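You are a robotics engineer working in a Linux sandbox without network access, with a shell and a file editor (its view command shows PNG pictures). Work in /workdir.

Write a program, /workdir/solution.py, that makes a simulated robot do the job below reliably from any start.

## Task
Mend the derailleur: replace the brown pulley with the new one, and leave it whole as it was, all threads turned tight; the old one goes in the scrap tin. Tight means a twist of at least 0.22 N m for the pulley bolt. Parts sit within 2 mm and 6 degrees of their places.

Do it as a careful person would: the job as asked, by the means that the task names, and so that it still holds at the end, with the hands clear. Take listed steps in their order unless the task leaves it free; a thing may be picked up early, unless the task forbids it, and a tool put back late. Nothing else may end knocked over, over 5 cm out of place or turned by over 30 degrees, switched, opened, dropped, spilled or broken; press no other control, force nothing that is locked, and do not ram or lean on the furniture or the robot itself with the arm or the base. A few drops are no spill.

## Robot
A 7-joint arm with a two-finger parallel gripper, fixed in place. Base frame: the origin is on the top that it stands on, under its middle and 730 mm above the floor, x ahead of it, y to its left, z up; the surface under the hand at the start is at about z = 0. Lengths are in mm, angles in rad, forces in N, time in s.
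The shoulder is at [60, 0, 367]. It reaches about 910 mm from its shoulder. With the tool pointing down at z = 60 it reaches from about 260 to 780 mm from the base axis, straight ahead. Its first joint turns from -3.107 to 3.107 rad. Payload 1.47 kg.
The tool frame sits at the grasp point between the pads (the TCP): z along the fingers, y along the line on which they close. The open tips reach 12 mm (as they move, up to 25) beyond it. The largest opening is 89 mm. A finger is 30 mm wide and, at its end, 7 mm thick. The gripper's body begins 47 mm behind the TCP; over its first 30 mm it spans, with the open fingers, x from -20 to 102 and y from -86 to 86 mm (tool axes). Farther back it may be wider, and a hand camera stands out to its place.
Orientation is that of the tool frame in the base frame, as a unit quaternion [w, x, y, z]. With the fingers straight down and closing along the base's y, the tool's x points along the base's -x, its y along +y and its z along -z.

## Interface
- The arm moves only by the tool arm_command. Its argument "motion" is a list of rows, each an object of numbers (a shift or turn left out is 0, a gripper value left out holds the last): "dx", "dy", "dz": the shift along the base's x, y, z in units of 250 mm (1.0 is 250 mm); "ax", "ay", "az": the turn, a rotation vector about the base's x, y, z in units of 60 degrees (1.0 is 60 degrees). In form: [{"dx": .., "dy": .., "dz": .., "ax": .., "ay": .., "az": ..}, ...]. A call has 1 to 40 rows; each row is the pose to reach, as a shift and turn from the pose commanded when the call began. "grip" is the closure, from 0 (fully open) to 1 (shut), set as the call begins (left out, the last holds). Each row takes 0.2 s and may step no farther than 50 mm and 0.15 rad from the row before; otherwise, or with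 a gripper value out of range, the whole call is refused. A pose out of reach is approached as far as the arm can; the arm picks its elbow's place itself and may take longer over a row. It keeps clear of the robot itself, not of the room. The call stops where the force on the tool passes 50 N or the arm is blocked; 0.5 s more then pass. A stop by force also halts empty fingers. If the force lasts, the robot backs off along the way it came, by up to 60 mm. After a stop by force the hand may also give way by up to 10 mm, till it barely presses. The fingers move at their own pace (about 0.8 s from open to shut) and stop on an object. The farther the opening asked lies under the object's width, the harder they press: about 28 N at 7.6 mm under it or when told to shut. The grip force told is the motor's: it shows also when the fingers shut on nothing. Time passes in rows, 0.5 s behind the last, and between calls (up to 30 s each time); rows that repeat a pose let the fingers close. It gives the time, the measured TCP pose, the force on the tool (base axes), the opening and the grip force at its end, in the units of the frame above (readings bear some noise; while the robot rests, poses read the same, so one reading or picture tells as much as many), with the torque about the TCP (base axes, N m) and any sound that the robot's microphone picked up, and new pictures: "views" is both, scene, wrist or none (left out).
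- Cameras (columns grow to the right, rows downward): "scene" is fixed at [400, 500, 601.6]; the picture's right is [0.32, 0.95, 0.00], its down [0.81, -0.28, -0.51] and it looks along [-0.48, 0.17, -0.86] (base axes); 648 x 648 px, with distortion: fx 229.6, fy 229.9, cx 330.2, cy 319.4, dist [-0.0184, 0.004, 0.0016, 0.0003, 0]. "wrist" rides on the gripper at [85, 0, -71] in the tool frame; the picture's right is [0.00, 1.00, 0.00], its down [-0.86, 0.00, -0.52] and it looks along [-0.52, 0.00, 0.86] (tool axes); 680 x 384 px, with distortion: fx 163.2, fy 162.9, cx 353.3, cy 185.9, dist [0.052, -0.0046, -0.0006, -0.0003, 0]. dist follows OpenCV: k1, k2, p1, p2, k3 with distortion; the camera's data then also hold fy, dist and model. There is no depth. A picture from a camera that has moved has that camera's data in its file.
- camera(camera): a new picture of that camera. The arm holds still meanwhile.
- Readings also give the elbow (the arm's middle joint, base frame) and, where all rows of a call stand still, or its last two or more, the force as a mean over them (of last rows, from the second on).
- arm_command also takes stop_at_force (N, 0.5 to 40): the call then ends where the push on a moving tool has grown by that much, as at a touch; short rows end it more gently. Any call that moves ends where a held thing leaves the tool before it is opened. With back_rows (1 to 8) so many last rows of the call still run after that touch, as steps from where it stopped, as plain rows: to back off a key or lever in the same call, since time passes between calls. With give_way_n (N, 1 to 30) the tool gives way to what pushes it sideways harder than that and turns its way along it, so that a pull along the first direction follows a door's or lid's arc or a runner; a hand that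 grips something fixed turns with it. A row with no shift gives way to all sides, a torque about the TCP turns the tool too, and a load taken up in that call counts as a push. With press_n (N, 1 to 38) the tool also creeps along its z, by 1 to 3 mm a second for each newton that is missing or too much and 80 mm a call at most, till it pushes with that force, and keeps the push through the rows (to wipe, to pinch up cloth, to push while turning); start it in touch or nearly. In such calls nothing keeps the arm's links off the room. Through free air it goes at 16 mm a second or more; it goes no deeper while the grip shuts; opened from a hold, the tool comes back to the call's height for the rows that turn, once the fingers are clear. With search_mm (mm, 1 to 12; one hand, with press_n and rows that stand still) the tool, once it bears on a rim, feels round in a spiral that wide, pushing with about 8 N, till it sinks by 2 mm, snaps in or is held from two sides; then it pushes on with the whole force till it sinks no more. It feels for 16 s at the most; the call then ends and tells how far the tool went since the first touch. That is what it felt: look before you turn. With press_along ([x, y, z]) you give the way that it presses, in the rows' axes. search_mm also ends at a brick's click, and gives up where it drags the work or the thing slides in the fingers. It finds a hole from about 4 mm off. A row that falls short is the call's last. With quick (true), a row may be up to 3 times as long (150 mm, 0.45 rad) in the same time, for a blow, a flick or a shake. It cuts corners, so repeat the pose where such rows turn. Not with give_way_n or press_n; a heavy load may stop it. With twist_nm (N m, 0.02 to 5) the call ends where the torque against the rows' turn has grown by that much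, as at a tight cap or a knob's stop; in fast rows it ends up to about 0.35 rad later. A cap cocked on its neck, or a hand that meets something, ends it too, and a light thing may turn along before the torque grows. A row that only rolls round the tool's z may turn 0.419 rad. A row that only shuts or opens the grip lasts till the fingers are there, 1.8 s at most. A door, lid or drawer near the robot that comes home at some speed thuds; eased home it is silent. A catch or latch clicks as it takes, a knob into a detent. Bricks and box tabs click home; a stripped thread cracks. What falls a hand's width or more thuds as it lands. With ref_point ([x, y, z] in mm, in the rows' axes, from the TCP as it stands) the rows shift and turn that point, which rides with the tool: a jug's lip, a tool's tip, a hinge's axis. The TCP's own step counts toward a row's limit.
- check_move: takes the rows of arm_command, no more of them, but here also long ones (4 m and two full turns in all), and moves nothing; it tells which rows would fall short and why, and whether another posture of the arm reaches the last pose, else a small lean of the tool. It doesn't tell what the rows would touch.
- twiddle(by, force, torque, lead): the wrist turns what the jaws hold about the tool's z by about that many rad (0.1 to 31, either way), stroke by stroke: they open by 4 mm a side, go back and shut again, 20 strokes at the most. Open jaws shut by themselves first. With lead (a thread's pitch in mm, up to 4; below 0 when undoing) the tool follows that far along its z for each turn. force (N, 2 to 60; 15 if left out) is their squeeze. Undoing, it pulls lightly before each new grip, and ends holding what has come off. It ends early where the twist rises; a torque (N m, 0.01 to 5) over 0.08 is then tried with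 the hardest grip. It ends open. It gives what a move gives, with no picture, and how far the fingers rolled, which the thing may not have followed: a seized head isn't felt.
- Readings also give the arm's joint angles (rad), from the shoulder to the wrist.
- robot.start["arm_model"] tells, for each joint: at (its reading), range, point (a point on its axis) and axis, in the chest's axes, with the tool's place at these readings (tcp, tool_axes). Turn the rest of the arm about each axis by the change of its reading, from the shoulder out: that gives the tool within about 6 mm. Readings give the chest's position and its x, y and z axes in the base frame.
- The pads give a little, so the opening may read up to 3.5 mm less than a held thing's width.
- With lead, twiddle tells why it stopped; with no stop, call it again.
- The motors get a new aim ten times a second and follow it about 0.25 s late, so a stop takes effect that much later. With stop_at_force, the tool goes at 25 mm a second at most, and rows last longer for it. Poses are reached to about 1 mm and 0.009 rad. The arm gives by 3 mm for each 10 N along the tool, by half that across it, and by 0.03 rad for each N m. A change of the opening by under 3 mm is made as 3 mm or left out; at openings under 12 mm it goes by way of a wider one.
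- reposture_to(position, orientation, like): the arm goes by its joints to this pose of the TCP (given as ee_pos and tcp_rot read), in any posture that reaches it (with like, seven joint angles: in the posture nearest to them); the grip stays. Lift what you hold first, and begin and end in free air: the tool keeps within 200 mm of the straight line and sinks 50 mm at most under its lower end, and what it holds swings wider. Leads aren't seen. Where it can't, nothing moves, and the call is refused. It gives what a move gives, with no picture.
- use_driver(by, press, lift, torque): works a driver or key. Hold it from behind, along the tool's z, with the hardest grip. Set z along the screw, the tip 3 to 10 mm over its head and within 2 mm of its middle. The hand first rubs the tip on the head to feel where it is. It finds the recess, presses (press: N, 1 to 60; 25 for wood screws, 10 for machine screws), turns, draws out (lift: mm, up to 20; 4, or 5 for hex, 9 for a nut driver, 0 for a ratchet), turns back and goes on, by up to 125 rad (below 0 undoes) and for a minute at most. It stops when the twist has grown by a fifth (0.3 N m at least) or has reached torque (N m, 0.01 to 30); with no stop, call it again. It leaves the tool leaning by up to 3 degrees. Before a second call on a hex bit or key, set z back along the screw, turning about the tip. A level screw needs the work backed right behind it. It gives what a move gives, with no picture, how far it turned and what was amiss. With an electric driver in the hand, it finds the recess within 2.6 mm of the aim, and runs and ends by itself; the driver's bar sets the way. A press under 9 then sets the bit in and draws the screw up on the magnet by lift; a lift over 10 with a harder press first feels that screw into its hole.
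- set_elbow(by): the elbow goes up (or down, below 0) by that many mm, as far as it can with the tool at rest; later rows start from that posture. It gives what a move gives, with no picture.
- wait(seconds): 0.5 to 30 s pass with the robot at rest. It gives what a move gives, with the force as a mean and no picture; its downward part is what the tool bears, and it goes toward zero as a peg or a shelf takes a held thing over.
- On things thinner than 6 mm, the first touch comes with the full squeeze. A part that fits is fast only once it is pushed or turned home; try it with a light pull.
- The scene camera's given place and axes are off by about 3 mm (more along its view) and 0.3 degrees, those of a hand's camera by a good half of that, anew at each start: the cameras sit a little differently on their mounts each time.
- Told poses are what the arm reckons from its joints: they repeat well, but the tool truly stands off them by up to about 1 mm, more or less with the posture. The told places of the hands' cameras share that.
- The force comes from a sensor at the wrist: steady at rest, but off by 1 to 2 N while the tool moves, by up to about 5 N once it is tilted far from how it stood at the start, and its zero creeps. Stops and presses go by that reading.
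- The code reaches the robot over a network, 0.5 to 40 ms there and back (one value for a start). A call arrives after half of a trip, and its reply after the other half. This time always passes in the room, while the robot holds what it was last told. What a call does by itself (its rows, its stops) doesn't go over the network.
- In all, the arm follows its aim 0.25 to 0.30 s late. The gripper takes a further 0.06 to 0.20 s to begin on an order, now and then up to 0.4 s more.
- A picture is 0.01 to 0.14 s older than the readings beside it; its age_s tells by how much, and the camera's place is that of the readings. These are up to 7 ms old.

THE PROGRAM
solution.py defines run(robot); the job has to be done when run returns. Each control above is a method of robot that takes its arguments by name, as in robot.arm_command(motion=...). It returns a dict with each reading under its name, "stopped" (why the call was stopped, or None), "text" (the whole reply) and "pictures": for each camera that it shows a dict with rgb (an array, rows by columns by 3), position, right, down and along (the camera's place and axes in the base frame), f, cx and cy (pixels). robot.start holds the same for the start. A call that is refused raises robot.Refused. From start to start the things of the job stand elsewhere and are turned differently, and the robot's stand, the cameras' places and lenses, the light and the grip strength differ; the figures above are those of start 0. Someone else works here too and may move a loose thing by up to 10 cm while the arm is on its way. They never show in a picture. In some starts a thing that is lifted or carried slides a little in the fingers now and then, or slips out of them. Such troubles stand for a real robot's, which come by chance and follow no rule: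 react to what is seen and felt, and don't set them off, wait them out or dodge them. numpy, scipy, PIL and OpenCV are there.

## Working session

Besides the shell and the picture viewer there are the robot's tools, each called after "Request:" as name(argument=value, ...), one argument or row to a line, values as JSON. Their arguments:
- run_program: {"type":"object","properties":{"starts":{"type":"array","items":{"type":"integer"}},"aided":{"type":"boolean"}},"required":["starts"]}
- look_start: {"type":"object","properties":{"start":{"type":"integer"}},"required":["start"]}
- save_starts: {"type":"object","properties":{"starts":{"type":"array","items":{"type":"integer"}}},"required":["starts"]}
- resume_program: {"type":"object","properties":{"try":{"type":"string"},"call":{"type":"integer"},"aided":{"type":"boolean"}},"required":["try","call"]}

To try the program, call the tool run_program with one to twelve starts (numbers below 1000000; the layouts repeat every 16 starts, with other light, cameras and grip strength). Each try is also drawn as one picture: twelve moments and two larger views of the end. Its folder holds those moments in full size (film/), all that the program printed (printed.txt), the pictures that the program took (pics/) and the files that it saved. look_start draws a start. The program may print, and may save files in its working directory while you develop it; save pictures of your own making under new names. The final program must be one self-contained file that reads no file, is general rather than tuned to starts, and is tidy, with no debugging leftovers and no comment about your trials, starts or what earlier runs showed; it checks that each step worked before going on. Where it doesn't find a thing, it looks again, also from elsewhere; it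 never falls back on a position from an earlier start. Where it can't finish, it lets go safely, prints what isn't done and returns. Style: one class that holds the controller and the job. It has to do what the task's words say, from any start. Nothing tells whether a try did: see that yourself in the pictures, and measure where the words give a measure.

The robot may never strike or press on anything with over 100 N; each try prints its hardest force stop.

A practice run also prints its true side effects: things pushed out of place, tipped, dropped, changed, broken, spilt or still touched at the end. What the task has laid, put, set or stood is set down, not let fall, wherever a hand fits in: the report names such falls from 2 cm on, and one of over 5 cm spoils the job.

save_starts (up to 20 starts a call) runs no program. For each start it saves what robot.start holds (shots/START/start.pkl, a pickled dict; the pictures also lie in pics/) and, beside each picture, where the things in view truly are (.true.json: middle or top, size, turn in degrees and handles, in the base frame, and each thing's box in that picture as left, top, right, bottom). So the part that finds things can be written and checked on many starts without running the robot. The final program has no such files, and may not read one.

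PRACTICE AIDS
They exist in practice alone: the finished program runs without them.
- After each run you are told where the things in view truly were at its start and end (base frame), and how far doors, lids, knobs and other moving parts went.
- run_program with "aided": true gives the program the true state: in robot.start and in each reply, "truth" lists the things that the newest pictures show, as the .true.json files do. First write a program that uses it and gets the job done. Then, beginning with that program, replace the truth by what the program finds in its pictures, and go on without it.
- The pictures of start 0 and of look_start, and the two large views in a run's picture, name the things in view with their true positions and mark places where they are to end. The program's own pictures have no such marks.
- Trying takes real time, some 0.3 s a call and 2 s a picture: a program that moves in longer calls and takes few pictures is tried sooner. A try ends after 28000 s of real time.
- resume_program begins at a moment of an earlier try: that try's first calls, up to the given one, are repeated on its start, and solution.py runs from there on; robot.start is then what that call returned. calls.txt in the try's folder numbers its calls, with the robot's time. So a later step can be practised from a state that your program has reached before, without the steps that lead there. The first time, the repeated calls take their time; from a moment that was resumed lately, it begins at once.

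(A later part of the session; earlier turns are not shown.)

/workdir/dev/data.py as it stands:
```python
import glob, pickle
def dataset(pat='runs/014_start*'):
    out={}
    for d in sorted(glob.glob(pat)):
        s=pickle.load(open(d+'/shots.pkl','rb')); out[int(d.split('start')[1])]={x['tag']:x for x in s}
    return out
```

```bash
cd /workdir; ls; ls dev; wc -l dev/*.py; cat dev/vis.py
```

```text
__pycache__
dev
pics
runs
shots
solution.py
start0
v
base.py
build.sh
cal.pkl
cal.py
cal2.pkl
data.py
debug.py
geo.py
job.py
mont.py
t1.py
t2.py
t3.py
t4.py
t5.py
t6.py
t7.py
t8.py
t9.py
vis.py
zoom.py
  117 dev/base.py
   44 dev/cal.py
    6 dev/data.py
   60 dev/debug.py
   28 dev/geo.py
  688 dev/job.py
   13 dev/mont.py
   44 dev/t1.py
   17 dev/t2.py
   33 dev/t3.py
   35 dev/t4.py
   20 dev/t5.py
   21 dev/t6.py
   16 dev/t7.py
   28 dev/t8.py
   17 dev/t9.py
  280 dev/vis.py
   14 dev/zoom.py
 1481 total
import cv2
import numpy as np
from scipy.spatial.transform import Rotation

X, Y, Z = np.eye(3)
rad = np.radians
norm = np.linalg.norm


# Geometry. A pose is a pair (position, rotation matrix) in the base frame.

def unit(a):
    return a / np.maximum(norm(a, axis=-1, keepdims=True), 1e-9)


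def turn(vector):
    return Rotation.from_rotvec(vector).as_matrix()


def rotvec(matrix):
    return Rotation.from_matrix(matrix).as_rotvec()


def wrap(angle, period=2 * np.pi):
    return (angle + period / 2) % period - period / 2


def heading(R):
    return np.arctan2(R[1, 0], R[0, 0])


def down(yaw):
    """The tool pointing straight down with its x along this heading."""
    return turn(yaw * Z) @ np.diag([1.0, -1.0, -1.0])


def spot(pose, x=0.0, y=0.0, z=0.0):
    return pose[0] + pose[1] @ [x, y, z]


# Outlines. Each row is a point on the rim of an upright prism: x, y, top, its outward normal (3),
# the bottom (seen instead of the top on the camera's side) and the tint (3) that fades outward.

ANY, DARK = np.zeros(3), np.full(3, -0.58)
BLUE, RED, GREEN = np.array([-0.75, 0, 0.75]), np.array([0.75, -0.75, 0]), np.array([-0.45, 0.85, -0.4])
YELLOW, BROWN = np.array([0.45, 0.35, -0.8]), np.array([0.75, 0, -0.75])


def outline(xy, normals, top, bottom, tint):
    n = np.ones((len(xy), 1))
    return np.hstack([xy, n * top, unit(np.array(normals, float)), n * 0, n * bottom, n * tint, n * 0])


def rounded(shape, radius):
    return shape + radius * np.eye(11)[10]


def circle(x, radius, top, bottom, tint, arc=(0, 360)):
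    n = max(5, int(radius * rad(arc[1] - arc[0]) / 1.2))
    angles = rad(arc[0] + (np.arange(n) + 0.5) / n * (arc[1] - arc[0]))
    rays = np.column_stack([np.cos(angles), np.sin(angles)])
    return outline([x, 0] + radius * rays, rays, top, bottom, tint)


def line(a, b, top, bottom, tint):
    a, b = np.array(a, float), np.array(b, float)
    n = max(4, int(norm(b - a) / 2.5))
    points = a + np.outer((np.arange(n) + 0.5) / n, b - a)
    return outline(points, np.tile((b - a)[::-1] * [1, -1], (n, 1)), top, bottom, tint)


def rectangle(x0, x1, y0, y1, top, bottom, tint, corner=3):
    sides = (((x0 + corner, y0), (x1 - corner, y0)), ((x1, y0 + corner), (x1, y1 - corner)),
             ((x1 - corner, y1), (x0 + corner, y1)), ((x0, y1 - corner), (x0, y0 + corner)))
    return np.vstack([line(a, b, top, bottom, tint) for a, b in sides])


def teeth(tint):
    """The rim of an eleven-tooth pulley."""
    phase, radius, slant = np.array([(-0.16, 21.2, -50), (0.16, 21.2, 50), (0.33, 19.3, 28), (0.5, 18.8, 0),
                                     (0.67, 19.3, -28)]).T
    angles = ((np.arange(11)[:, None] + phase) * TOOTH).ravel()
    facing = angles + np.tile(rad(slant), 11)
    return outline(np.tile(radius, 11)[:, None] * np.column_stack([np.cos(angles), np.sin(angles)]),
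                   np.column_stack([np.cos(facing), np.sin(facing)]), 5.6, 4.5, tint)


def rod(radius, length):
    """The lower end of a dark rod as the hand's camera sees it in the hand."""
    flanks = [outline([[0, side * radius]], [[0, side]], z, z, DARK) for z in np.linspace(1, length, 5) for side in (-1, 1)]
    return np.vstack(flanks + [circle(0, radius, 0, 0, DARK, (-50, 50))])


def shifted(shape, x=0.0, z=0.0):
    return shape + [x, 0, z, 0, 0, 0, z, 0, 0, 0, 0]


TOOTH = 2 * np.pi / 11
BOARD, SEAT, PLATE_SEAT, AXLE, BOLT_TIGHT, BOLT_LOOSE = 9.0, 64.0, 70.0, 34.0, 61.0, 64.4
STAND = rectangle(-115, 65, -40, 75, 19, 15, BLUE)
PLATE = np.vstack([circle(AXLE, 14, 5, 5, ANY, (-130, 130)), circle(-AXLE, 14, 5, 5, ANY, (50, 310)),
                   line((20, 9), (-20, 9), 5, np.nan, ANY), line((-20, -9), (20, -9), 5, np.nan, ANY)])
HEAD = circle(0, 4, 19, 14, DARK)
SEATED_PLATE = shifted(PLATE, z=PLATE_SEAT)
CAGE = np.vstack([SEATED_PLATE, shifted(HEAD, AXLE, BOLT_TIGHT), shifted(HEAD, -AXLE, BOLT_TIGHT)])
EMPTY_SEAT = circle(AXLE, 17, SEAT, SEAT - 1, -BLUE, (-140, 140))
HUBS = np.vstack([circle(AXLE, 8, 71.8, 71, -RED), circle(-AXLE, 8, 71.8, 71.8, -DARK)])
NEW_PULLEY = np.vstack([teeth(RED), circle(0, 8, 7.8, 6, -RED)])
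OLD_PULLEY = np.vstack([teeth(BROWN), circle(0, 8, 7.8, 6, -BROWN)])
HANDLE = rounded(rectangle(-30, 30, -4, 4, 86, 76, YELLOW, 1), 4)
BLOCK = rectangle(-20, 20, -20, 20, 43.5, 12, BROWN)
RACK = rectangle(-39.6, 39.6, -13.6, 13.6, 19, 12, BROWN)
TIN = rectangle(-54.5, 54.5, -42.5, 42.5, 24.5, 4.5, GREEN, 10)
HELD_BOLT = np.vstack([rod(2.5, 9), circle(0, 4, 19, 19, DARK, (120, 240))])
HELD_PLATE = circle(AXLE, 14, 5, 5, ANY, (-130, 130))
HELD_HANDLE = rounded(np.vstack([line(a, b, 86, 76, YELLOW) for a, b in (
    ((30, -4), (30, 0)), ((30, 0), (30, 4)), ((-30, 4), (-30, 0)), ((-30, 0), (-30, -4)),
    ((16, -4), (29, -4)), ((29, 4), (16, 4)))]), 4)
KEY_TIP = rod(2.1, 9)


# Pictures.

def project(view, points):
    q = (np.asarray(points, float) - view["eye"]) @ view["axes"]
    x, y = np.moveaxis(np.clip(q[..., :2] / np.maximum(q[..., 2:], 1.0), -2.6, 2.6), -1, 0)
    k1, k2, p1, p2, k3 = view["dist"]
    r2 = np.minimum(x * x + y * y, 6.5)
    gain = 1 + r2 * (k1 + r2 * (k2 + r2 * k3))
    return np.stack([view["f"] * (x * gain + 2 * p1 * x * y + p2 * (r2 + 2 * x * x)) + view["cx"],
                     view["fy"] * (y * gain + p1 * (r2 + 2 * y * y) + 2 * p2 * x * y) + view["cy"]], -1)


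def inside(view, pixels):
    return np.all((pixels > 3) & (pixels < np.array(view["rgb"].shape[1::-1]) - 4), -1)


def sample(image, pixels):
    return cv2.remap(image, pixels.astype(np.float32), None, cv2.INTER_CUBIC, borderMode=cv2.BORDER_REPLICATE)


def make_view(picture, tool, mount):
    """A picture with its camera's true place, and its colours as linear light and as logarithms."""
    level = picture["rgb"].astype(np.float32) / np.float32(np.median(picture["rgb"]))
    return dict(picture, tool=tool, eye=np.array(picture["position"]) + tool[1] @ mount,
                axes=np.array([picture["right"], picture["down"], picture["along"]]).T,
                light=cv2.GaussianBlur(level ** 2.2, (0, 0), 0.6),
                log=np.log(cv2.GaussianBlur(level, (0, 0), 0.7) + 0.15))


def plan(view, centre, half, scale):
    """The level plane through centre as seen from above: log colours, where they are seen, and the points."""
    steps = np.arange(-half, half + 1) * scale
    points = centre + steps[None, :, None] * X + steps[:, None, None] * Y
    pixels = project(view, points)
    return sample(view["log"], pixels), inside(view, pixels), points


def silhouette(view, shape, pose):
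    """The outline's points, normals and tints as this camera would see them."""
    p, R = pose
    eye, points, normals = (view["eye"] - p) @ R, shape[:, :3].copy(), shape[:, 3:6]
    near = np.sum((eye - points) * normals, 1) > 0
    points[near, 2] = shape[near, 6]
    points += shape[:, 10:] * unit(np.cross(np.cross(Z, normals), eye - points))
    keep = np.isfinite(points[:, 2])
    return points[keep] @ R.T + p, normals[keep] @ R.T, shape[keep, 7:10]


def edge_field(log, seen, tint, blur):
    """Two maps that agree with an outline's normals where it lies on edges of this tint."""
    log = cv2.GaussianBlur(log, (0, 0), blur)
    gx, gy = (-cv2.Sobel(log, -1, *order) / 8 for order in ((1, 0), (0, 1)))
    if tint.any():
        a, b = gx @ tint, gy @ tint
        size = np.hypot(a, b)
        size = np.hypot(size, 2.5 * np.percentile(size[seen], 35) + 0.012)
    else:
        a, b = np.sum(gx * gx - gy * gy, 2), np.sum(2 * gx * gy, 2)
        size = np.sum(gx * gx + gy * gy, 2)
        size = size + (2 * np.sqrt(np.percentile(size[seen], 25)) + 0.008) ** 2
    return [(m * seen / size).astype(np.float32) for m in (a, b)]


def search(view, shape, near, radius, yaws, count=1):
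    """The best places for an upright shape round near, as (score, pose); a full match scores about 0.9."""
    extent = norm(shape[:, :2], axis=1).max()
    scale = float(np.clip(max(extent / 40, radius / 170), 0.5, 2.5))
    level = near + np.median(shape[:, 2]) * Z
    kernels = []
    for yaw in yaws:
        points, normals, tints = silhouette(view, shape, (near, turn(yaw * Z)))
        rays = points - view["eye"]
        flat = view["eye"] + rays * ((level - view["eye"])[2] / rays[:, 2:])
        kernels.append((np.rint((flat - level)[:, :2] / scale).astype(int), heading_of(normals), tints))
    k = max(np.abs(cells).max() for cells, _, _ in kernels)
    half = int(radius / scale) + 1
    log, seen, points = plan(view, level, half + k, scale)
    if seen.sum() < 50:
        return [(0.0, (near, turn(yaws[0] * Z)))]
    fields = [(tint, edge_field(log, seen, tint, 1.0)) for tint in np.unique(shape[:, 7:10], axis=0)]
    scores = np.zeros((len(yaws), 2 * half + 1, 2 * half + 1), np.float32)
    for score, (cells, angles, tints) in zip(scores, kernels):
        for tint, maps in fields:
            mine = np.all(tints == tint, 1)
            for field, wave in zip(maps, (np.cos, np.sin)):
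                kernel = np.zeros((2 * k + 1, 2 * k + 1), np.float32)
                np.add.at(kernel, (cells[mine, 1] + k, cells[mine, 0] + k), wave(angles[mine] * (1 if tint.any() else 2)))
                score += cv2.matchTemplate(field, kernel, cv2.TM_CCORR) / len(cells)
    places = points[k:-k, k:-k] + near - level
    best, found = scores.max(0), []
    for _ in range(count):
        i, j = np.unravel_index(np.argmax(best), best.shape)
        found.append((float(best[i, j]), (places[i, j], turn(yaws[np.argmax(scores[:, i, j])] * Z))))
        best[norm(places - places[i, j], axis=2) < extent] = -1
    return found


def heading_of(vectors):
    return np.arctan2(vectors[..., 1], vectors[..., 0])


def measure_edges(view, shape, pose, span):
    """For each outline point: where it is, how its pixel moves with it, the way to the nearest edge and its weight."""
    points, normals, tints = silhouette(view, shape, pose)
    at = project(view, points)
    out = unit(project(view, points + 0.2 * np.cross(pose[1][:, 2], normals)) - at)[:, ::-1] * [1, -1]
    out *= np.sign(np.sum(out * (project(view, points + 0.2 * normals) - at), 1))[:, None]
    steps = np.arange(-span - 0.75, span + 0.76, 0.25)
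    coarse = span > 2
    profile = sample(view["log" if coarse else "light"], at[:, None] + steps[None, :, None] * out[:, None])
    fall, steps = profile[:, :-4] - profile[:, 4:], steps[3:-3]
    strength = np.where(tints.any(1)[:, None], np.einsum("nsc,nc->ns", fall, tints), norm(fall, axis=2))
    before, here, after = strength[:, :-2], strength[:, 1:-1], strength[:, 2:]
    peaks = np.where((here >= before) & (here > after), np.maximum(here, 0), 0)
    pick = np.arange(len(at)), np.argmax(peaks * np.exp(-0.5 * (steps / span) ** 2), 1)
    offset = steps[pick[1]] + np.clip(0.125 * (before - after)[pick] / np.minimum((before - 2 * here + after)[pick], -1e-6), -0.2, 0.2)
    contrast = peaks[pick] * (3 if coarse else 1 / (profile.mean((1, 2)) + 0.15))
    slopes = np.column_stack([np.sum((project(view, points + 0.1 * e) - at) * out, 1) / 0.1 for e in np.eye(3)])
    return points, slopes, offset, inside(view, at) * contrast ** 2 / (contrast ** 2 + 0.15 ** 2)


def refine(views, shape, pose, freedom=(5, 5, 0, 0, 0, 0.1), spans=(3,), mount_freedom=0.0):
    """Fits a pose to the edges, within freedom along and about its own axes, and so the camera's mount if asked.

    Gives the pose, the share of the outline that lies on edges and the mount's shift."""
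    p, R = pose
    prior = np.diag(1 / np.maximum(np.r_[freedom, [mount_freedom] * 3], 1e-5) ** 2)
    total = np.zeros(9)
    for span in (*spans, 2, 1.5, 1.5):
        rows, offsets, weights = [], [], []
        for view in views:
            tool = view["tool"][1]
            points, slopes, offset, weight = measure_edges(dict(view, eye=view["eye"] + tool @ total[6:]), shape, (p, R), span)
            rows.append(np.hstack([slopes @ R, np.cross(points - p, slopes) @ R, -slopes @ tool]))
            offsets.append(offset)
            weights.append(weight)
        A, b, w = np.vstack(rows), np.concatenate(offsets), np.concatenate(weights)
        step = np.zeros(9)
        for _ in range(6):
            trust = w / (1 + ((b - A @ step) / (0.3 * span)) ** 2) / 0.6 ** 2
            step = np.linalg.solve(A.T @ (A * trust[:, None]) + prior, A.T @ (trust * b) - prior @ total)
        p, R, total = p + R @ step[:3], R @ turn(step[3:6]), total + step
    return (p, R), float(np.mean((w > 0.3) & (np.abs(b - A @ step) < 0.7))), total[6:]


def free_place(view, wanted, axis, clearance):
    """The nearest place to wanted where the bare board lies clear on both sides of a stroke of +-axis, or None."""
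    log, seen, points = plan(view, wanted, 70, 2.0)
    log = cv2.GaussianBlur(log, (0, 0), 1.5)
    hue = log - log.mean(2, keepdims=True)
    grey = seen & (norm(hue, axis=2) < 0.25)
    if not grey.any():
        return None
    bare = (seen & (norm(hue - np.median(hue[grey], 0), axis=2) < 0.08)
            & (np.abs(log[..., 1] - np.median(log[grey, 1])) < 0.5))
    room = 2.0 * cv2.distanceTransform(np.pad(bare[1:-1, 1:-1], 1).astype(np.uint8), cv2.DIST_L2, 5)
    fits = np.all([np.roll(room, np.rint(t * axis[1::-1] / 2).astype(int), (0, 1)) > clearance
                   for t in (-1, -0.5, 0, 0.5, 1)], 0)
    return min(points[fits], key=lambda p: norm(p - wanted)) if fits.any() else None
```

```bash
cd /workdir; cat dev/job.py
```

```text
# The arm.

SHOULDER = np.array([60.0, 0.0, 367.0])
CLEAR = 112.0


def finger_reach(opening):
    """How far the fingertips stand beyond the TCP."""
    return np.sqrt(55 ** 2 - (opening / 2 - 9.03) ** 2) - 30.04


def bearing(p):
    return heading_of(p - SHOULDER)


def stretch(p, R):
    """The distance from the shoulder to the wrist with the tool at this pose."""
    out = unit((p - SHOULDER) * [1, 1, 0])
    return norm(p - 247 * R[:, 2] - 76 * unit(out - (out @ R[:, 2]) * R[:, 2]) - SHOULDER)


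def leaning(yaw, *points):
    """The tool at this heading, leaning about its closing line just enough to reach all the points."""
    for lean in rad(np.arange(0, 31)):
        for R in (down(yaw) @ turn(side * lean * Y) for side in (1, -1)):
            if all(stretch(p, R) < 630 for p in points):
                return R
    raise RuntimeError("a place is out of reach")


def nearest(yaw, period, wanted):
    return wanted + wrap(yaw - wanted, period)


# Things to find: outline, heights at which it may rest, turn after which it looks the same.
THINGS = {
    "stand": (STAND, [0], 2 * np.pi),
    "key": (HANDLE, [13], np.pi),
    "block": (BLOCK, [0], np.pi / 2),
    "rack": (RACK, [0], np.pi),
    "tin": (TIN, [BOARD], np.pi),
    "new pulley": (NEW_PULLEY, [19, BOARD], TOOTH),
    "old pulley": (OLD_PULLEY, [SEAT, BOARD, 13], TOOTH),
    "plate": (PLATE, [PLATE_SEAT, BOARD], np.pi),
}


class Mechanic:
    """Replaces the derailleur's brown pulley."""

    def __init__(self, robot):
        self.robot, self.reply = robot, robot.start
        self.aim, self.landings = self.tool, 0
        self.mount = np.zeros(3)
        self.places = {}
        self.held = None

    def log(self, *words):
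        pass

    # Moving.

    @property
    def tool(self):
        w, x, y, z = self.reply["tcp_rot"]
        return np.array(self.reply["ee_pos"], float), Rotation.from_quat([x, y, z, w]).as_matrix()

    def call(self, control, **arguments):
        """Runs a control that leaves the tool where it sees fit; gives why it stopped."""
        self.reply = getattr(self.robot, control)(**arguments)
        self.aim, self.landings = self.tool, 0
        return self.reply["stopped"]

    def move(self, p=None, R=None, step=40.0, rest=0, **options):
        """Goes straight to a pose, rolling the way that the last joint allows; tells whether it got there."""
        p0, R0 = self.aim
        p, R = p0 if p is None else p, R0 if R is None else R
        spin = self.reply["joint angles"][6] - wrap(bearing(p) - heading(R)) + wrap(bearing(p) - bearing(p0))
        spin = nearest(heading(R) - heading(R0), 2 * np.pi, spin if norm(rotvec(R @ R0.T)) > 0.3 else 0)
        tilt = rotvec(turn(-spin * Z) @ R @ R0.T)
        count = int(max(1, np.ceil(norm(p - p0) / step), np.ceil(np.hypot(spin, norm(tilt)) / 0.135)))
        if count + rest > 40:
            return (self.move((p + p0) / 2, turn(spin / 2 * Z) @ turn(tilt / 2) @ R0, step, **options)
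                    and self.move(p, R, step, rest, **options))
        rows = [np.r_[(p - p0) * t / 250, rotvec(turn(spin * t * Z) @ turn(tilt * t)) / rad(60)]
                for t in np.minimum(np.arange(1, count + rest + 1) / count, 1)]
        motion = [dict(zip(("dx", "dy", "dz", "ax", "ay", "az"), map(float, row))) for row in rows]
        self.reply = self.robot.arm_command(motion=motion, **options)
        now = self.tool
        if self.reply["stopped"] or norm(now[0] - p) > 6:
            self.aim, self.landings = now, 0
            return False
        # The arm's own aim is not told, so it is taken as the running mean of where the tool lands.
        self.landings += 1
        share = 1 / min(self.landings, 3) if norm(p - p0) > 2.5 else 0
        self.aim = p + share * (now[0] - p), turn(share * rotvec(now[1] @ R.T)) @ R
        return True

    def overhang(self):
        """How far the fingers or their load hang below the TCP."""
        return max(25.0, self.held[1][0][2] if self.held else 0)

    def rise(self):
        p = self.aim[0]
        if p[2] < CLEAR + self.overhang() - 3:
            self.move(np.r_[p[:2], CLEAR + self.overhang()])
        self.check_hold()

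    def travel(self, p, R, **options):
        """Goes to a pose by way of a height at which the hand clears the work."""
        self.rise()
        level = max(CLEAR + self.overhang(), p[2])
        if self.aim[0][2] > level + 60 or level > p[2] + 3:
            self.move(np.r_[p[:2], max(level, self.aim[0][2])], R)
            self.check_hold()
        arrived = self.move(p, R, **options)
        self.check_hold()
        return arrived

    def set_opening(self, width):
        self.reply = self.robot.arm_command(motion=[{}], grip=float(np.clip(1 - width / 89, 0, 1)))

    def press(self, force, **options):
        """Bears down with this force and gives the height of the TCP."""
        self.call("arm_command", motion=[{}] * 6, press_n=force, press_along=[0, 0, -1], **options)
        self.check_hold()
        return self.tool[0][2]

    # Seeing.

    def picture(self):
        self.move(rest=1, views="wrist")
        return make_view(self.reply["pictures"]["wrist"], self.tool, self.mount)

    def look_from(self, p, R):
        self.travel(p, R)
        return self.picture()

    def look_at(self, point, yaw, back=45.0, side=0.0):
        """A picture from just clear of the work, with the point ahead of the fingers."""
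        p = np.r_[spot((point, down(yaw)), -back, side)[:2], CLEAR + self.overhang()]
        return self.look_from(p, leaning(yaw, p))

    def spot_in_both(self, name, views, near, radius):
        """The best place of a thing on which two views agree, as (score, pose)."""
        shape, levels, period = THINGS[name]
        yaws = self.cage_yaw() + rad(np.arange(-60, 61, 6)) if name == "stand" else np.arange(0, period, rad(6))
        best = 0.0, None
        for level in levels:
            for _, pose in search(views[0], shape, near * [1, 1, 0] + level * Z, radius, yaws, 5):
                score, pose = search(views[0], shape, pose[0], 14, yaws)[0]
                score = min(score, search(views[1], shape, pose[0], 4, heading(pose[1]) + rad([-3, 0, 3]))[0][0])
                if score > best[0]:
                    best = score, pose
        return best

    def find_stand(self):
        """Looks round from high up till it sees the stand with the cage on it."""
        start = self.aim[0]
        self.move(np.r_[start[:2], max(start[2], 370)])
        self.call("set_elbow", by=200)
        first = bearing(start)
        for angle in first + rad([0, 25, -25, 50, -50, 75, -75, -100, -125, -150]):
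            p = np.r_[spot((SHOULDER, down(angle)), 470)[:2], 370]
            while abs(wrap(angle - bearing(self.aim[0]))) > 0.9:
                between = bearing(self.aim[0]) + 0.8 * np.sign(wrap(angle - bearing(self.aim[0])))
                self.move(np.r_[spot((SHOULDER, down(between)), 470)[:2], 370], down(between))
            view = self.look_from(p, down(angle))
            for _, rough in search(view, STAND, view["eye"] * [1, 1, 0], 420, rad(np.arange(0, 180, 6)), 3):
                for flip in (0, np.pi):
                    R = rough[1] @ turn(flip * Z)
                    score, pose = search(view, STAND, spot(rough, -25, 17.5) - R @ [-25, 17.5, 0], 12, heading(R) + rad(np.arange(-6, 7, 2)))[0]
                    cage = search(view, CAGE, pose[0], 5, [heading(pose[1])])[0][0]
                    self.log("stand?", score, cage, pose[0])
                    if score > 0.6 and cage > 0.45:
                        self.places["stand"] = pose
                        return
        raise RuntimeError("the derailleur is not to be seen")

    def survey(self, *names):
        """Finds things anywhere round the stand, from two places high above it."""
        centre = self.places["stand"][0]
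        yaw = bearing(centre)
        missing = list(names)
        for ahead, side in ((30, 0), (30, 170), (30, -170), (-90, 0)):
            views = []
            for shift in (-45, 45):
                p = spot((centre, down(yaw)), ahead, side + shift, -340)
                self.rise()
                self.move(np.r_[self.aim[0][:2], max(self.aim[0][2], 340)])
                views.append(self.look_from(p, leaning(yaw, p)))
            for name in list(missing):
                score, pose = self.spot_in_both(name, views, views[0]["eye"], 420)
                self.log("survey", name, score, pose and pose[0])
                if score > 0.7:
                    self.places[name] = pose
                    missing.remove(name)
            if not missing:
                self.move(np.r_[centre[:2], 340], down(yaw))
                return
        raise RuntimeError("not to be seen: " + ", ".join(missing))

    def match(self, view, shape, pose, radius=6.0, spread=4.0, freedom=(5, 5, 0, 0, 0, 0.1), least=0.5, name=""):
        """The pose of a shape near this one, or None where it isn't there."""
        yaws = heading(pose[1]) + rad(np.arange(-spread, spread + 0.1, 2))
        score, found = search(view, shape, pose[0], radius, yaws)[0]
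        found, share, _ = refine([view], shape, found, freedom)
        self.log("match", name, score, share, found[0][:2], (found[0] - pose[0])[:2], np.degrees(wrap(heading(found[1]) - heading(pose[1]))))
        return found if score > least else None

    def locate(self, name, yaw, **vantage):
        """Looks closely at a thing, following it if it has been moved; gives its pose and the picture."""
        for _ in range(4):
            view = self.look_at(self.places[name][0], yaw, **vantage)
            pose = self.match(view, THINGS[name][0], self.places[name], 8, 8, least=0.55, name=name)
            if pose:
                self.places[name] = pose
                return pose, view
            self.survey(name)
        raise RuntimeError(f"the {name} does not stay in sight")

    def locate_cage(self, shape, yaw, **vantage):
        """The stand's pose, sharpened on this outline of what sits on it; gives the picture too."""
        for _ in range(3):
            stand, view = self.locate("stand", yaw, **vantage)
            pose = self.match(view, shape, stand, 3, 2, least=0.4, name="cage")
            if pose:
                return pose, view
        raise RuntimeError("the cage does not look as it should")

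    def cage_yaw(self, quarters=0):
        """The heading from the black pulley to the brown one, turned by so many quarter turns."""
        return heading(self.places["stand"][1]) + quarters * np.pi / 2

    def calibrate(self):
        """Finds how the hand's camera sits by rolling the hand over the cage."""
        cage, view = self.locate_cage(CAGE, self.cage_yaw(), back=20)
        views = [view] + [self.look_at(cage[0], self.cage_yaw(k), back=20) for k in (-2, -1)]
        for _ in range(2):
            cage, share, shift = refine([dict(v, eye=v["eye"] + v["tool"][1] @ self.mount) for v in views],
                                        CAGE, cage, spans=(5, 3), mount_freedom=2.0)
            self.mount = self.mount + shift
        self.log("mount", self.mount, share, cage[0])
        if share < 0.5:
            raise RuntimeError("the cage plate does not fit its outline")
        self.places["stand"] = cage

    def bolt_height(self, view, cage, end):
        """How high the tip of the bolt in this end of the cage stands, or None with no bolt there."""
        poses = [(spot(cage, end * AXLE, 0, z), cage[1]) for z in np.arange(59, 76)]
        scores = [search(view, HEAD, p, 0, [0.0])[0][0] - 0.002 * p[2] for p, _ in poses]
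        pose, share, _ = refine([view], HEAD, poses[np.argmax(scores)], (0.1, 0.1, 3, 0, 0, 0))
        self.log("bolt height", end, max(scores), share, pose[0][2])
        return pose[0][2] if max(scores) > 0.4 else None

    def feel(self, point):
        """The height of the surface at a point, under the shut fingertips."""
        self.rise()
        self.set_opening(0)
        self.travel(point + (finger_reach(0) + 7) * Z, down(self.cage_yaw(-1)), stop_at_force=8)
        height = self.press(4) - finger_reach(0)
        self.log("feel", point, height, self.reply["force"])
        self.move(self.aim[0] + 15 * Z)
        return height

    # Holding. self.held is (name, pose in the tool's frame, opening).

    def held_pose(self, tool):
        p, R = self.held[1]
        return tool[0] + tool[1] @ p, tool[1] @ R

    def note_hold(self, name, pose, tool, width):
        self.held = name, ((pose[0] - tool[0]) @ tool[1], tool[1].T @ pose[1]), width
        self.log("   hold", name, self.held[1][0], np.degrees(rotvec(self.held[1][1] @ down(0))))

    def check_hold(self):
        if self.held and abs(self.reply["width"] - self.held[2]) > 2.5:
            name, self.held = self.held[0], None
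            raise InterruptedError(f"the {name} slipped out of the fingers")

    def inspect(self, view, shape, spread=0.0):
        """Corrects where the held part sits in the fingers; it may have slid down."""
        p, R = self.held_pose(view["tool"])
        yaws = heading(R) + rad(np.arange(-spread, spread + 0.1, 2))
        slides = np.arange(0, 9, 2)
        found = [search(view, shape, p - slide * Z, 1.2, yaws)[0] for slide in slides]
        k = np.argmax([score for score, _ in found] - 0.015 * slides)
        pose, share, _ = refine([view], shape, found[k][1], (1.5, 1.5, 1.5 * (k > 0), 0, 0, rad(spread)))
        self.log("inspect", [score for score, _ in found], share, (pose[0] - p) @ view["tool"][1])
        if found[k][0] > 0.5:
            self.note_hold(self.held[0], pose, view["tool"], self.held[2])

    def grasp(self, name, pose, p, R, width):
        """Goes down round a thing from just above it and shuts the fingers; tells whether they hold it."""
        if not self.move(p, R, step=12, stop_at_force=8):
            self.log("grasp stopped", self.reply["stopped"], self.tool[0] - p)
            return False
        before = self.tool
        self.set_opening(0)
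        self.log("grasp", name, before[0] - p, self.tool[0] - p, self.reply["width"], self.reply["force"], self.reply["finger_force"])
        if abs(self.reply["width"] - width) > 2:
            self.set_opening(width + 14)
            return False
        self.note_hold(name, pose, self.tool, self.reply["width"])
        return True

    def release(self, gap=12.0):
        self.move(self.aim[0] + 1.1 * Z)
        self.set_opening(self.held[2] + gap)
        self.held = None

    def tool_for(self, point, R):
        """Where the TCP must be, turned as R, for the held thing's base to be at this point."""
        return point - R @ self.held[1][0]

    def insert(self, home, R, depth, force=5.0):
        """Lowers the held thing's base to home, feeling for the hole if it meets a rim up to depth above."""
        p, slack = self.tool_for(home, R), min(depth / 2, 4.0)
        self.move(p + (depth + 3) * Z, R, step=12, stop_at_force=8)
        self.check_hold()
        self.log("land", self.held[0], self.tool[0] - p, np.degrees(rotvec(self.tool[1] @ R.T)))
< truncated lines 324-366 >
...middle = refine([view], shifted(HELD_HANDLE, z=-81), (base + 81 * Z, R), (4, 1, 6, 0, 0, 0))[0]
        shift = norm(middle[0] - spot((tip, R), z=81))
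        tip_score, (seen, _) = search(view, KEY_TIP, spot(middle, z=-81), 6, [heading(R)])[0]
        if with_tip and tip_score > 0.6:
            middle = middle[0], turn(np.cross(R[:, 2], unit(middle[0] - seen))) @ R
            middle = refine([view], shifted(np.vstack([HELD_HANDLE, KEY_TIP]), z=-81), middle, (4, 1, 6, 0.02, 0.1, 0))[0]
        self.log("inspect key", score, tip_score, shift)
        if score > 0.5:
            self.note_hold("key", (spot(middle, z=-81), middle[1]), view["tool"], self.held[2])
        return shift

    def return_key(self):
        if not self.held:
            self.insist(self.take_key)
        block, view = self.locate("block", self.cage_yaw(), back=45, side=45)
        self.inspect_key(view)
        R = turn(self.cage_yaw() * Z) @ self.held[1][1].T
        view = self.look_from(self.tool_for(spot(block, z=44 + 16), R), R)
        block = self.match(view, np.vstack([BLOCK] + [circle(0, 3, 44, 44, DARK)] * 3), block, 3, 2, name="block again")
        if not block or self.inspect_key(view) > 2:
            return False
        if not self.insert(spot(block, z=13), R, 31):
            self.move(self.aim[0] + 30 * Z, step=10)
            return False
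        self.places["key"] = self.held_pose(self.tool)
        self.release(24)
        self.rise()
        return True

    def view_bolt(self, end):
        """With the key in the hand: measures the key, and gives the cage's pose and the bolt's height."""
        cage, view = self.locate_cage(SEATED_PLATE, self.cage_yaw(-1), back=20, side=-150)
        self.inspect_key(view)
        return cage, self.bolt_height(view, cage, end)

    def key_is_true(self):
        tip, R = self.held[1]
        return tip[2] < 92 and abs(tip[0]) < 2.5 and abs(R[0, 2]) < rad(3)

    def set_key_on(self, cage, end, height):
        """Puts the key's tip just over a bolt; tells whether nothing has shifted meanwhile."""
        R = down(self.cage_yaw(-1))
        view = self.look_from(self.tool_for(spot(cage, end * AXLE, 0, height + 19 + 14), R), R)
        cage = self.match(view, SEATED_PLATE, cage, 4, 2, least=0.4, name="cage again")
        if not cage or self.inspect_key(view, with_tip=False) > 2:
            return False
        p = self.tool_for(spot(cage, end * AXLE, 0, height + 19 + 5), R)
        arrived = self.move(p, R, stop_at_force=8)
        self.log("key on", spot(cage, end * AXLE), self.tool[0] - p)
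        return arrived

    def drive(self, way):
        """Works the key till the driver stops or the key shifts in the fingers; gives why it stopped."""
        for _ in range(6):
            stopped = self.call("use_driver", by=way * 9, press=10, lift=5, torque=0.3 if way > 0 else 2.0) or ""
            self.turned += abs(self.reply.get("turned") or 0)
            self.log("drive", self.reply["t"], self.reply.get("turned"), stopped, self.tool[0], np.degrees(rotvec(self.tool[1] @ down(heading(self.tool[1])).T)))
            self.check_hold()
            if stopped and (way > 0 or "twist" not in stopped):
                return stopped
            if self.inspect_key(self.picture(), with_tip=False) > 2 or not self.key_is_true():
                return "the key has shifted"
            R = down(heading(self.aim[1]))
            if norm(rotvec(R @ self.aim[1].T)) > rad(1.5):
                self.move(self.tool_for(self.held_pose(self.aim)[0], R), R)
        return ""

    def leave_bolt(self):
        self.move(self.aim[0] - 14 * self.aim[1][:, 2], step=7)
        self.rise()
        self.call("set_elbow", by=200)

    def work_bolt(self, end, way):
        """Undoes a bolt (way -1) or tightens it (way 1) with the key."""
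        if not self.held:
            self.insist(self.take_key)
        done, self.turned = False, 0.0
        for _ in range(9):
            cage, height = self.view_bolt(end)
            if height is None:
                raise RuntimeError("a bolt is not in its hole")
            if way > 0 and done and height < BOLT_TIGHT + 1.5:
                return True
            if way < 0 and (done or self.turned > 45) and height > BOLT_LOOSE - 1.5:
                return True
            if not self.key_is_true():
                self.insist(self.return_key)
                self.insist(self.take_key)
            elif self.set_key_on(cage, end, height):
                stopped = self.drive(way)
                done = "no further" in stopped if way < 0 else "twist" in stopped and self.prove_twist() > 0.33
                self.leave_bolt()
        raise RuntimeError("the key does not turn the bolt to its end")

    def prove_twist(self):
        """Rolls the seated key on till the wrist feels a tight bolt, then eases off; gives the twist reached."""
        self.press(6)
        zero, (p, R) = self.reply["moment"][2], self.aim
        for k in range(1, 30):
            self.move(p, turn(-rad(1.2) * k * Z) @ R, rest=1)
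            twist = self.reply["moment"][2] - zero
            if twist > 0.36:
                break
        self.log("twist", k, zero, twist, self.reply["moment"])
        self.move(p, turn(-rad(1.2 * k - 4) * Z) @ R)
        self.log("eased", self.reply["moment"])
        return twist

    # The bolts.

    def rack_hole(self, rack, end):
        """Where the rack's hole for the bolt of this end of the cage lies along the rack."""
        return 20.0 * end * np.sign(rack[1][:, 0] @ self.places["stand"][1][:, 0])

    def bolt_hand(self, end):
        rack = self.places["rack"]
        points = spot(self.places["stand"], end * AXLE), spot(rack, self.rack_hole(rack, end))
        return leaning(self.cage_yaw(-1), *(p + z * Z for p in points for z in (40, 150)))

    def pick_bolt(self, base, R):
        p = base + (13.0 + max(0, 15 * abs(R[2, 0]) - 1.2)) * Z - finger_reach(8) * R[:, 2]
        self.set_opening(18)
        self.travel(p + 11 * Z, R)
        if not self.grasp("bolt", (base, turn(heading(R) * Z)), p, R, 8):
            return False
        free = self.move(p + 18 * Z, step=6, stop_at_force=9)
        self.check_hold()
        if not free:
            self.release()
        return free

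    def bolt_to_rack(self, end):
        R = self.bolt_hand(end)
        rack, _ = self.locate("rack", heading(R))
        if not self.held:
            cage, view = self.locate_cage(SEATED_PLATE, heading(R), back=10)
            if self.bolt_height(view, cage, end) is None:
                raise RuntimeError("a bolt is lost")
            if not self.pick_bolt(spot(cage, end * AXLE, 0, BOLT_LOOSE), R):
                self.work_bolt(end, -1)
                self.insist(self.return_key)
                return False
        hole = self.rack_hole(rack, end)
        view = self.look_from(self.tool_for(spot(rack, hole, 0, 19 + 14), R), R)
        self.inspect(view, HELD_BOLT)
        rack = self.match(view, np.vstack([RACK] + [circle(hole, 3, 19, 19, DARK)] * 3), rack, 3, 2, name="rack again")
        if not rack or not self.insert(spot(rack, hole, 0, BOARD), R, 10):
            return False
        self.release()
        return True

    def bolt_to_cage(self, end):
        R = self.bolt_hand(end)
        cage, _ = self.locate_cage(SEATED_PLATE, heading(R), back=10)
        if not self.held:
            rack, view = self.locate("rack", heading(R))
            hole = self.rack_hole(rack, end)
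            bolt = self.match(view, HEAD, (spot(rack, hole, 0, BOARD), rack[1]), 2, 0, (1, 1, 0, 0, 0, 0), name="bolt")
            if not bolt:
                raise RuntimeError("a bolt is lost")
            if not self.pick_bolt(bolt[0], R):
                return False
        view = self.look_from(self.tool_for(spot(cage, end * AXLE, 0, 75 + 20), R), R)
        self.inspect(view, HELD_BOLT)
        cage = self.match(view, SEATED_PLATE, cage, 3, 2, least=0.4, name="cage again")
        if not cage or not self.insert(spot(cage, end * AXLE, 0, BOLT_LOOSE), R, 10.6):
            return False
        self.release()
        return True

    # The plate and the pulleys.

    def pick_plate(self):
        yaw = nearest(heading(self.places["plate"][1]), np.pi, self.cage_yaw())
        plate, first = self.locate("plate", yaw, back=35)
        plate = plate[0], turn(nearest(heading(plate[1]), np.pi, yaw) * Z)
        R = down(heading(plate[1]))
        p = spot(plate, z=6.2 + finger_reach(4))
        self.set_opening(20)
        view = self.look_from(p + 16 * Z, R)
        if not self.match(view, PLATE, plate, 3, 2, least=0.3, name="plate again") or not self.grasp("plate", plate, p, R, 4):
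            return False
        self.move(p + 12 * Z, step=6)
        return True

    def bare_board(self, axis, clearance):
        """A free place on the board beside the stand."""
        stand = self.places["stand"]
        for x, y in ((-60, -85), (115, -40), (-60, -140)):
            wanted = spot(stand, x, y, BOARD)
            place = free_place(self.look_at(wanted, self.cage_yaw(-1), back=70), wanted, axis, clearance)
            self.log("bare board", wanted, place)
            if place is not None:
                return place
        raise RuntimeError("there is no room on the board")

    def plate_aside(self):
        place = self.bare_board(AXLE * self.places["stand"][1][:, 0], 33)
        if not self.held:
            self.insist(self.pick_plate)
        R = down(self.cage_yaw())
        self.inspect(self.look_from(self.tool_for(place + 30 * Z, R), R), HELD_PLATE)
        self.insert(place, R, 0, 3)
        if self.held_pose(self.tool)[0][2] > BOARD + 6:
            return False
        p, R = self.held_pose(self.tool)
        self.places["plate"] = np.r_[p[:2], BOARD], R
        self.release(16)
        return True

    def plate_on(self):
        cage, _ = self.locate_cage(HUBS, self.cage_yaw(), back=35)
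        if not self.held:
            self.insist(self.pick_plate)
        R = cage[1] @ self.held[1][1].T
        view = self.look_from(self.tool_for(spot(cage, z=PLATE_SEAT + 25), R), R)
        self.inspect(view, HELD_PLATE)
        if not self.match(view, STAND, self.places["stand"], 3, 2, name="stand again"):
            return False
        self.insert(spot(cage, z=PLATE_SEAT), R, 2)
        self.places["plate"] = spot(cage, z=PLATE_SEAT), cage[1]
        self.release(16)
        return all(self.feel(spot(cage, end * AXLE, 0, 75)) < self.hub_top + 3.8 for end in (1, -1))

    def pick_pulley(self, name, yaw):
        pulley, first = self.locate(name, yaw)
        shape = THINGS[name][0]
        R = leaning(nearest(heading(pulley[1]) + np.pi / 2, TOOTH / 2, yaw), pulley[0] + 20 * Z, pulley[0] + 120 * Z)
        grip = -1.5 * Z - (finger_reach(46) - 5.5) * (R[:, 2] + Z) + finger_reach(46) * Z
        self.set_opening(62)
        view = self.look_from(pulley[0] + grip + 25 * Z, R)
        if not self.match(view, shape, pulley, 3, 2, name="pulley again"):
            return False
        self.log("pulley z", refine([first, view], shape, pulley, (5, 5, 3, 0, 0, 0.1))[0][0] - pulley[0])
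        pulley = refine([first, view], shape, pulley, (5, 5, 0.4, 0, 0, 0.1))[0]
        if not self.grasp(name, pulley, pulley[0] + grip, R, 45.3):
            return False
        self.move(pulley[0] + grip + 14 * Z, step=7)
        return True

    def scrap_old_pulley(self):
        yaw = nearest(heading(self.places["tin"][1]), np.pi, bearing(self.places["tin"][0]))
        tin, _ = self.locate("tin", yaw + np.pi / 2, back=45)
        if not self.held:
            self.insist(self.pick_pulley, "old pulley", self.cage_yaw())
        R = down(nearest(heading(tin[1]) + np.pi / 2, np.pi, bearing(tin[0])))
        view = self.look_from(self.tool_for(spot(tin, z=50), R), R)
        tin = self.match(view, TIN, tin, 10, 6, least=0.4, name="tin again")
        if not tin:
            return False
        self.insert(spot(tin, z=6), R, 0, 3)
        if self.held_pose(self.tool)[0][2] > BOARD + 14:
            return False
        self.places["old pulley"] = spot(tin, z=4), self.held_pose(self.tool)[1]
        self.release(10)
        return True

    def fit_new_pulley(self):
        yaw = self.cage_yaw()
        if norm(self.places["new pulley"][0] - spot(self.places["stand"], AXLE, 0, SEAT)) > 20:
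            self.seat = self.locate_cage(EMPTY_SEAT, yaw, back=15)[0]
        cage = self.seat
        if not self.held:
            self.insist(self.pick_pulley, "new pulley", yaw + np.clip(wrap(bearing(self.places["new pulley"][0]) - yaw), -0.4, 0.4))
        wanted = yaw + np.clip(wrap(heading(self.aim[1]) - yaw), -0.4, 0.4)
        R = min((cage[1] @ turn(k * TOOTH * Z) @ self.held[1][1].T for k in range(11)), key=lambda R: abs(wrap(heading(R) - wanted)))
        view = self.look_from(self.tool_for(spot(cage, AXLE, 0, SEAT + 22), R), R)
        self.inspect(view, NEW_PULLEY, 6)
        if not self.match(view, STAND, self.places["stand"], 3, 2, name="stand again"):
            return False
        self.insert(spot(cage, AXLE, 0, SEAT), R, 2)
        self.places["new pulley"] = spot(cage, AXLE, 0, SEAT), cage[1]
        self.release(14)
        self.hub_top = self.feel(spot(cage, -AXLE, 0, 72))
        return self.feel(spot(cage, AXLE, 0, 72)) < self.hub_top + 0.8

    # The job.

    def insist(self, step, *arguments):
        """Repeats a step till it has worked."""
        for _ in range(5):
            try:
                if step(*arguments):
                    return
                self.log("RETRY", step.__name__)
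            except InterruptedError as slip:
                self.log("SLIP", slip, self.tool[0])
                print(slip)
                self.picture()
                self.rise()
        raise RuntimeError(step.__name__.replace("_", " ") + " does not work")

    def work(self):
        self.find_stand()
        self.survey("key", "rack", "tin", "new pulley")
        self.calibrate()
        for end in (1, -1):
            self.insist(self.work_bolt, end, -1)
        self.insist(self.return_key)
        for end in (1, -1):
            self.insist(self.bolt_to_rack, end)
        stand = self.places["stand"]
        self.places["plate"] = spot(stand, z=PLATE_SEAT), stand[1]
        self.places["old pulley"] = spot(stand, AXLE, 0, SEAT), stand[1]
        self.insist(self.plate_aside)
        self.insist(self.scrap_old_pulley)
        self.insist(self.fit_new_pulley)
        self.insist(self.plate_on)
        for end in (1, -1):
            self.insist(self.bolt_to_cage, end)
        for end in (1, -1):
            self.insist(self.work_bolt, end, 1)
        self.insist(self.return_key)
        self.move(np.r_[self.aim[0][:2], 220])


def run(robot):
    mechanic = Mechanic(robot)
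    try:
        mechanic.work()
        print("Done.")
    except RuntimeError as error:
        print("Not done:", error)
```

```bash
cd /workdir; cat dev/debug.py dev/build.sh dev/zoom.py dev/t9.py; nproc; free -g
```

```text
import pickle, traceback
_out = open("log.txt", "w")
_views = []
_count = [0]


def _fmt(w):
    if isinstance(w, (float, np.floating)):
        return "%.2f" % w
    if isinstance(w, (np.ndarray, list, tuple)):
        try:
            return "[" + " ".join("%.2f" % x if abs(x) < 10 else "%.1f" % x for x in np.ravel(w)) + "]"
        except Exception:
            pass
    return str(w)


def _log(self, *words):
    print("%d/%d" % (_count[0], len(_views) - 1), *map(_fmt, words), file=_out, flush=True)


Mechanic.log = _log
_make_view = make_view


def make_view(picture, tool, mount):
    _views.append(dict(pic=picture, tool=tool, mount=mount, call=_count[0]))
    return _make_view(picture, tool, mount)


class _Spy:
    def __init__(self, robot):
        self._robot, self.start, self.Refused = robot, robot.start, robot.Refused

    def __getattr__(self, name):
        def call(**kw):
            _count[0] += 1
            r = getattr(self._robot, name)(**kw)
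            if r.get("stopped") and name != "use_driver":
                _log(None, "   STOP", name, r["stopped"], r.get("ee_pos"), r.get("force"), r.get("width"))
            extra = [l for l in r["text"].split("\n") if "sound" in l or "heard" in l]
            if extra:
                _log(None, "   SOUND", *extra)
            return r
        return call


_run = run


def run(robot):
    try:
        _run(_Spy(robot))
    except Exception:
        traceback.print_exc(file=_out)
        print(traceback.format_exc()[-300:])
    _out.flush()
    pickle.dump(_views, open("views.pkl", "wb"))
cd /workdir; cat dev/vis.py dev/job.py dev/debug.py > solution.py; python3 -m py_compile solution.py
import sys,pickle,glob; sys.path.insert(0,'dev')
import numpy as np, cv2
def views(r): return pickle.load(open(glob.glob('runs/%s*/views.pkl'%r)[0],'rb'))
def crop(v,x=353,y=200,hx=60,hy=60,s=3,tag=''):
    im=v['pic']['rgb'][max(0,y-hy):y+hy,x-hx:x+hx]; im=cv2.resize(im,None,fx=s,fy=s,interpolation=cv2.INTER_CUBIC)
    im=(255*np.clip(im/np.percentile(im,99),0,1)**.7).astype(np.uint8)[:,:,::-1].copy(); cv2.putText(im,tag,(3,14),0,.5,(0,255,255)); return im
def tile(ims,cols,out='v/a.png'):
    ims=list(ims)
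    while len(ims)%cols: ims.append(ims[0]*0)
    cv2.imwrite(out,np.vstack([np.hstack(ims[i:i+cols]) for i in range(0,len(ims),cols)]))
if __name__=='__main__':
    V=views(sys.argv[1]); idx=[int(a) for a in sys.argv[2].split(',')]
    o=[float(a) for a in sys.argv[3:]] or [353,200,60,70,3]
    tile([crop(V[i],*map(int,o[:4]),o[4],str(i)) for i in idx],min(len(idx),max(1,int(1600/(2*o[2]*o[4])))))
import sys,pickle; sys.path.insert(0,'dev'); sys.path.insert(0,'.')
import os; os.chdir('/workdir')
src=open('dev/vis.py').read()+open('dev/job.py').read(); exec(src)
from zoom import *
np.set_printoptions(precision=2,suppress=True,linewidth=250)
W=views('015')
m=Mechanic.__new__(Mechanic); m.log=print
m.held=('key',(np.array([0,0,89.]),down(0)),16)
for i in (9,10,11,12):
    w=W[i]; v=make_view(w['pic'],w['tool'],w['mount']); m.inspect_key(v)
from data import *
D=dataset(); cal=pickle.load(open('dev/cal2.pkl','rb'))
for s in D:
    x=D[s]['rack45']; v=make_view(x['pic'],(x['pos'],x['rot']),cal[s][1][:3]); ref=cal[s][0]
    p=free_place(v,spot(ref,-60,-85,9),34*ref[1][:,0],33); print(s,None if p is None else (p-ref[0])@ref[1],end=' ')
    x=D[s]['mid']; v=make_view(x['pic'],(x['pos'],x['rot']),cal[s][1][:3]); ref=cal[s][0]
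    p=free_place(v,spot(ref,-60,-85,9),34*ref[1][:,0],33); print(None if p is None else (p-ref[0])@ref[1])
2
               total        used        free      shared  buff/cache   available
Mem:               3           0           3           0           0           3
Swap:              0           0           0
```

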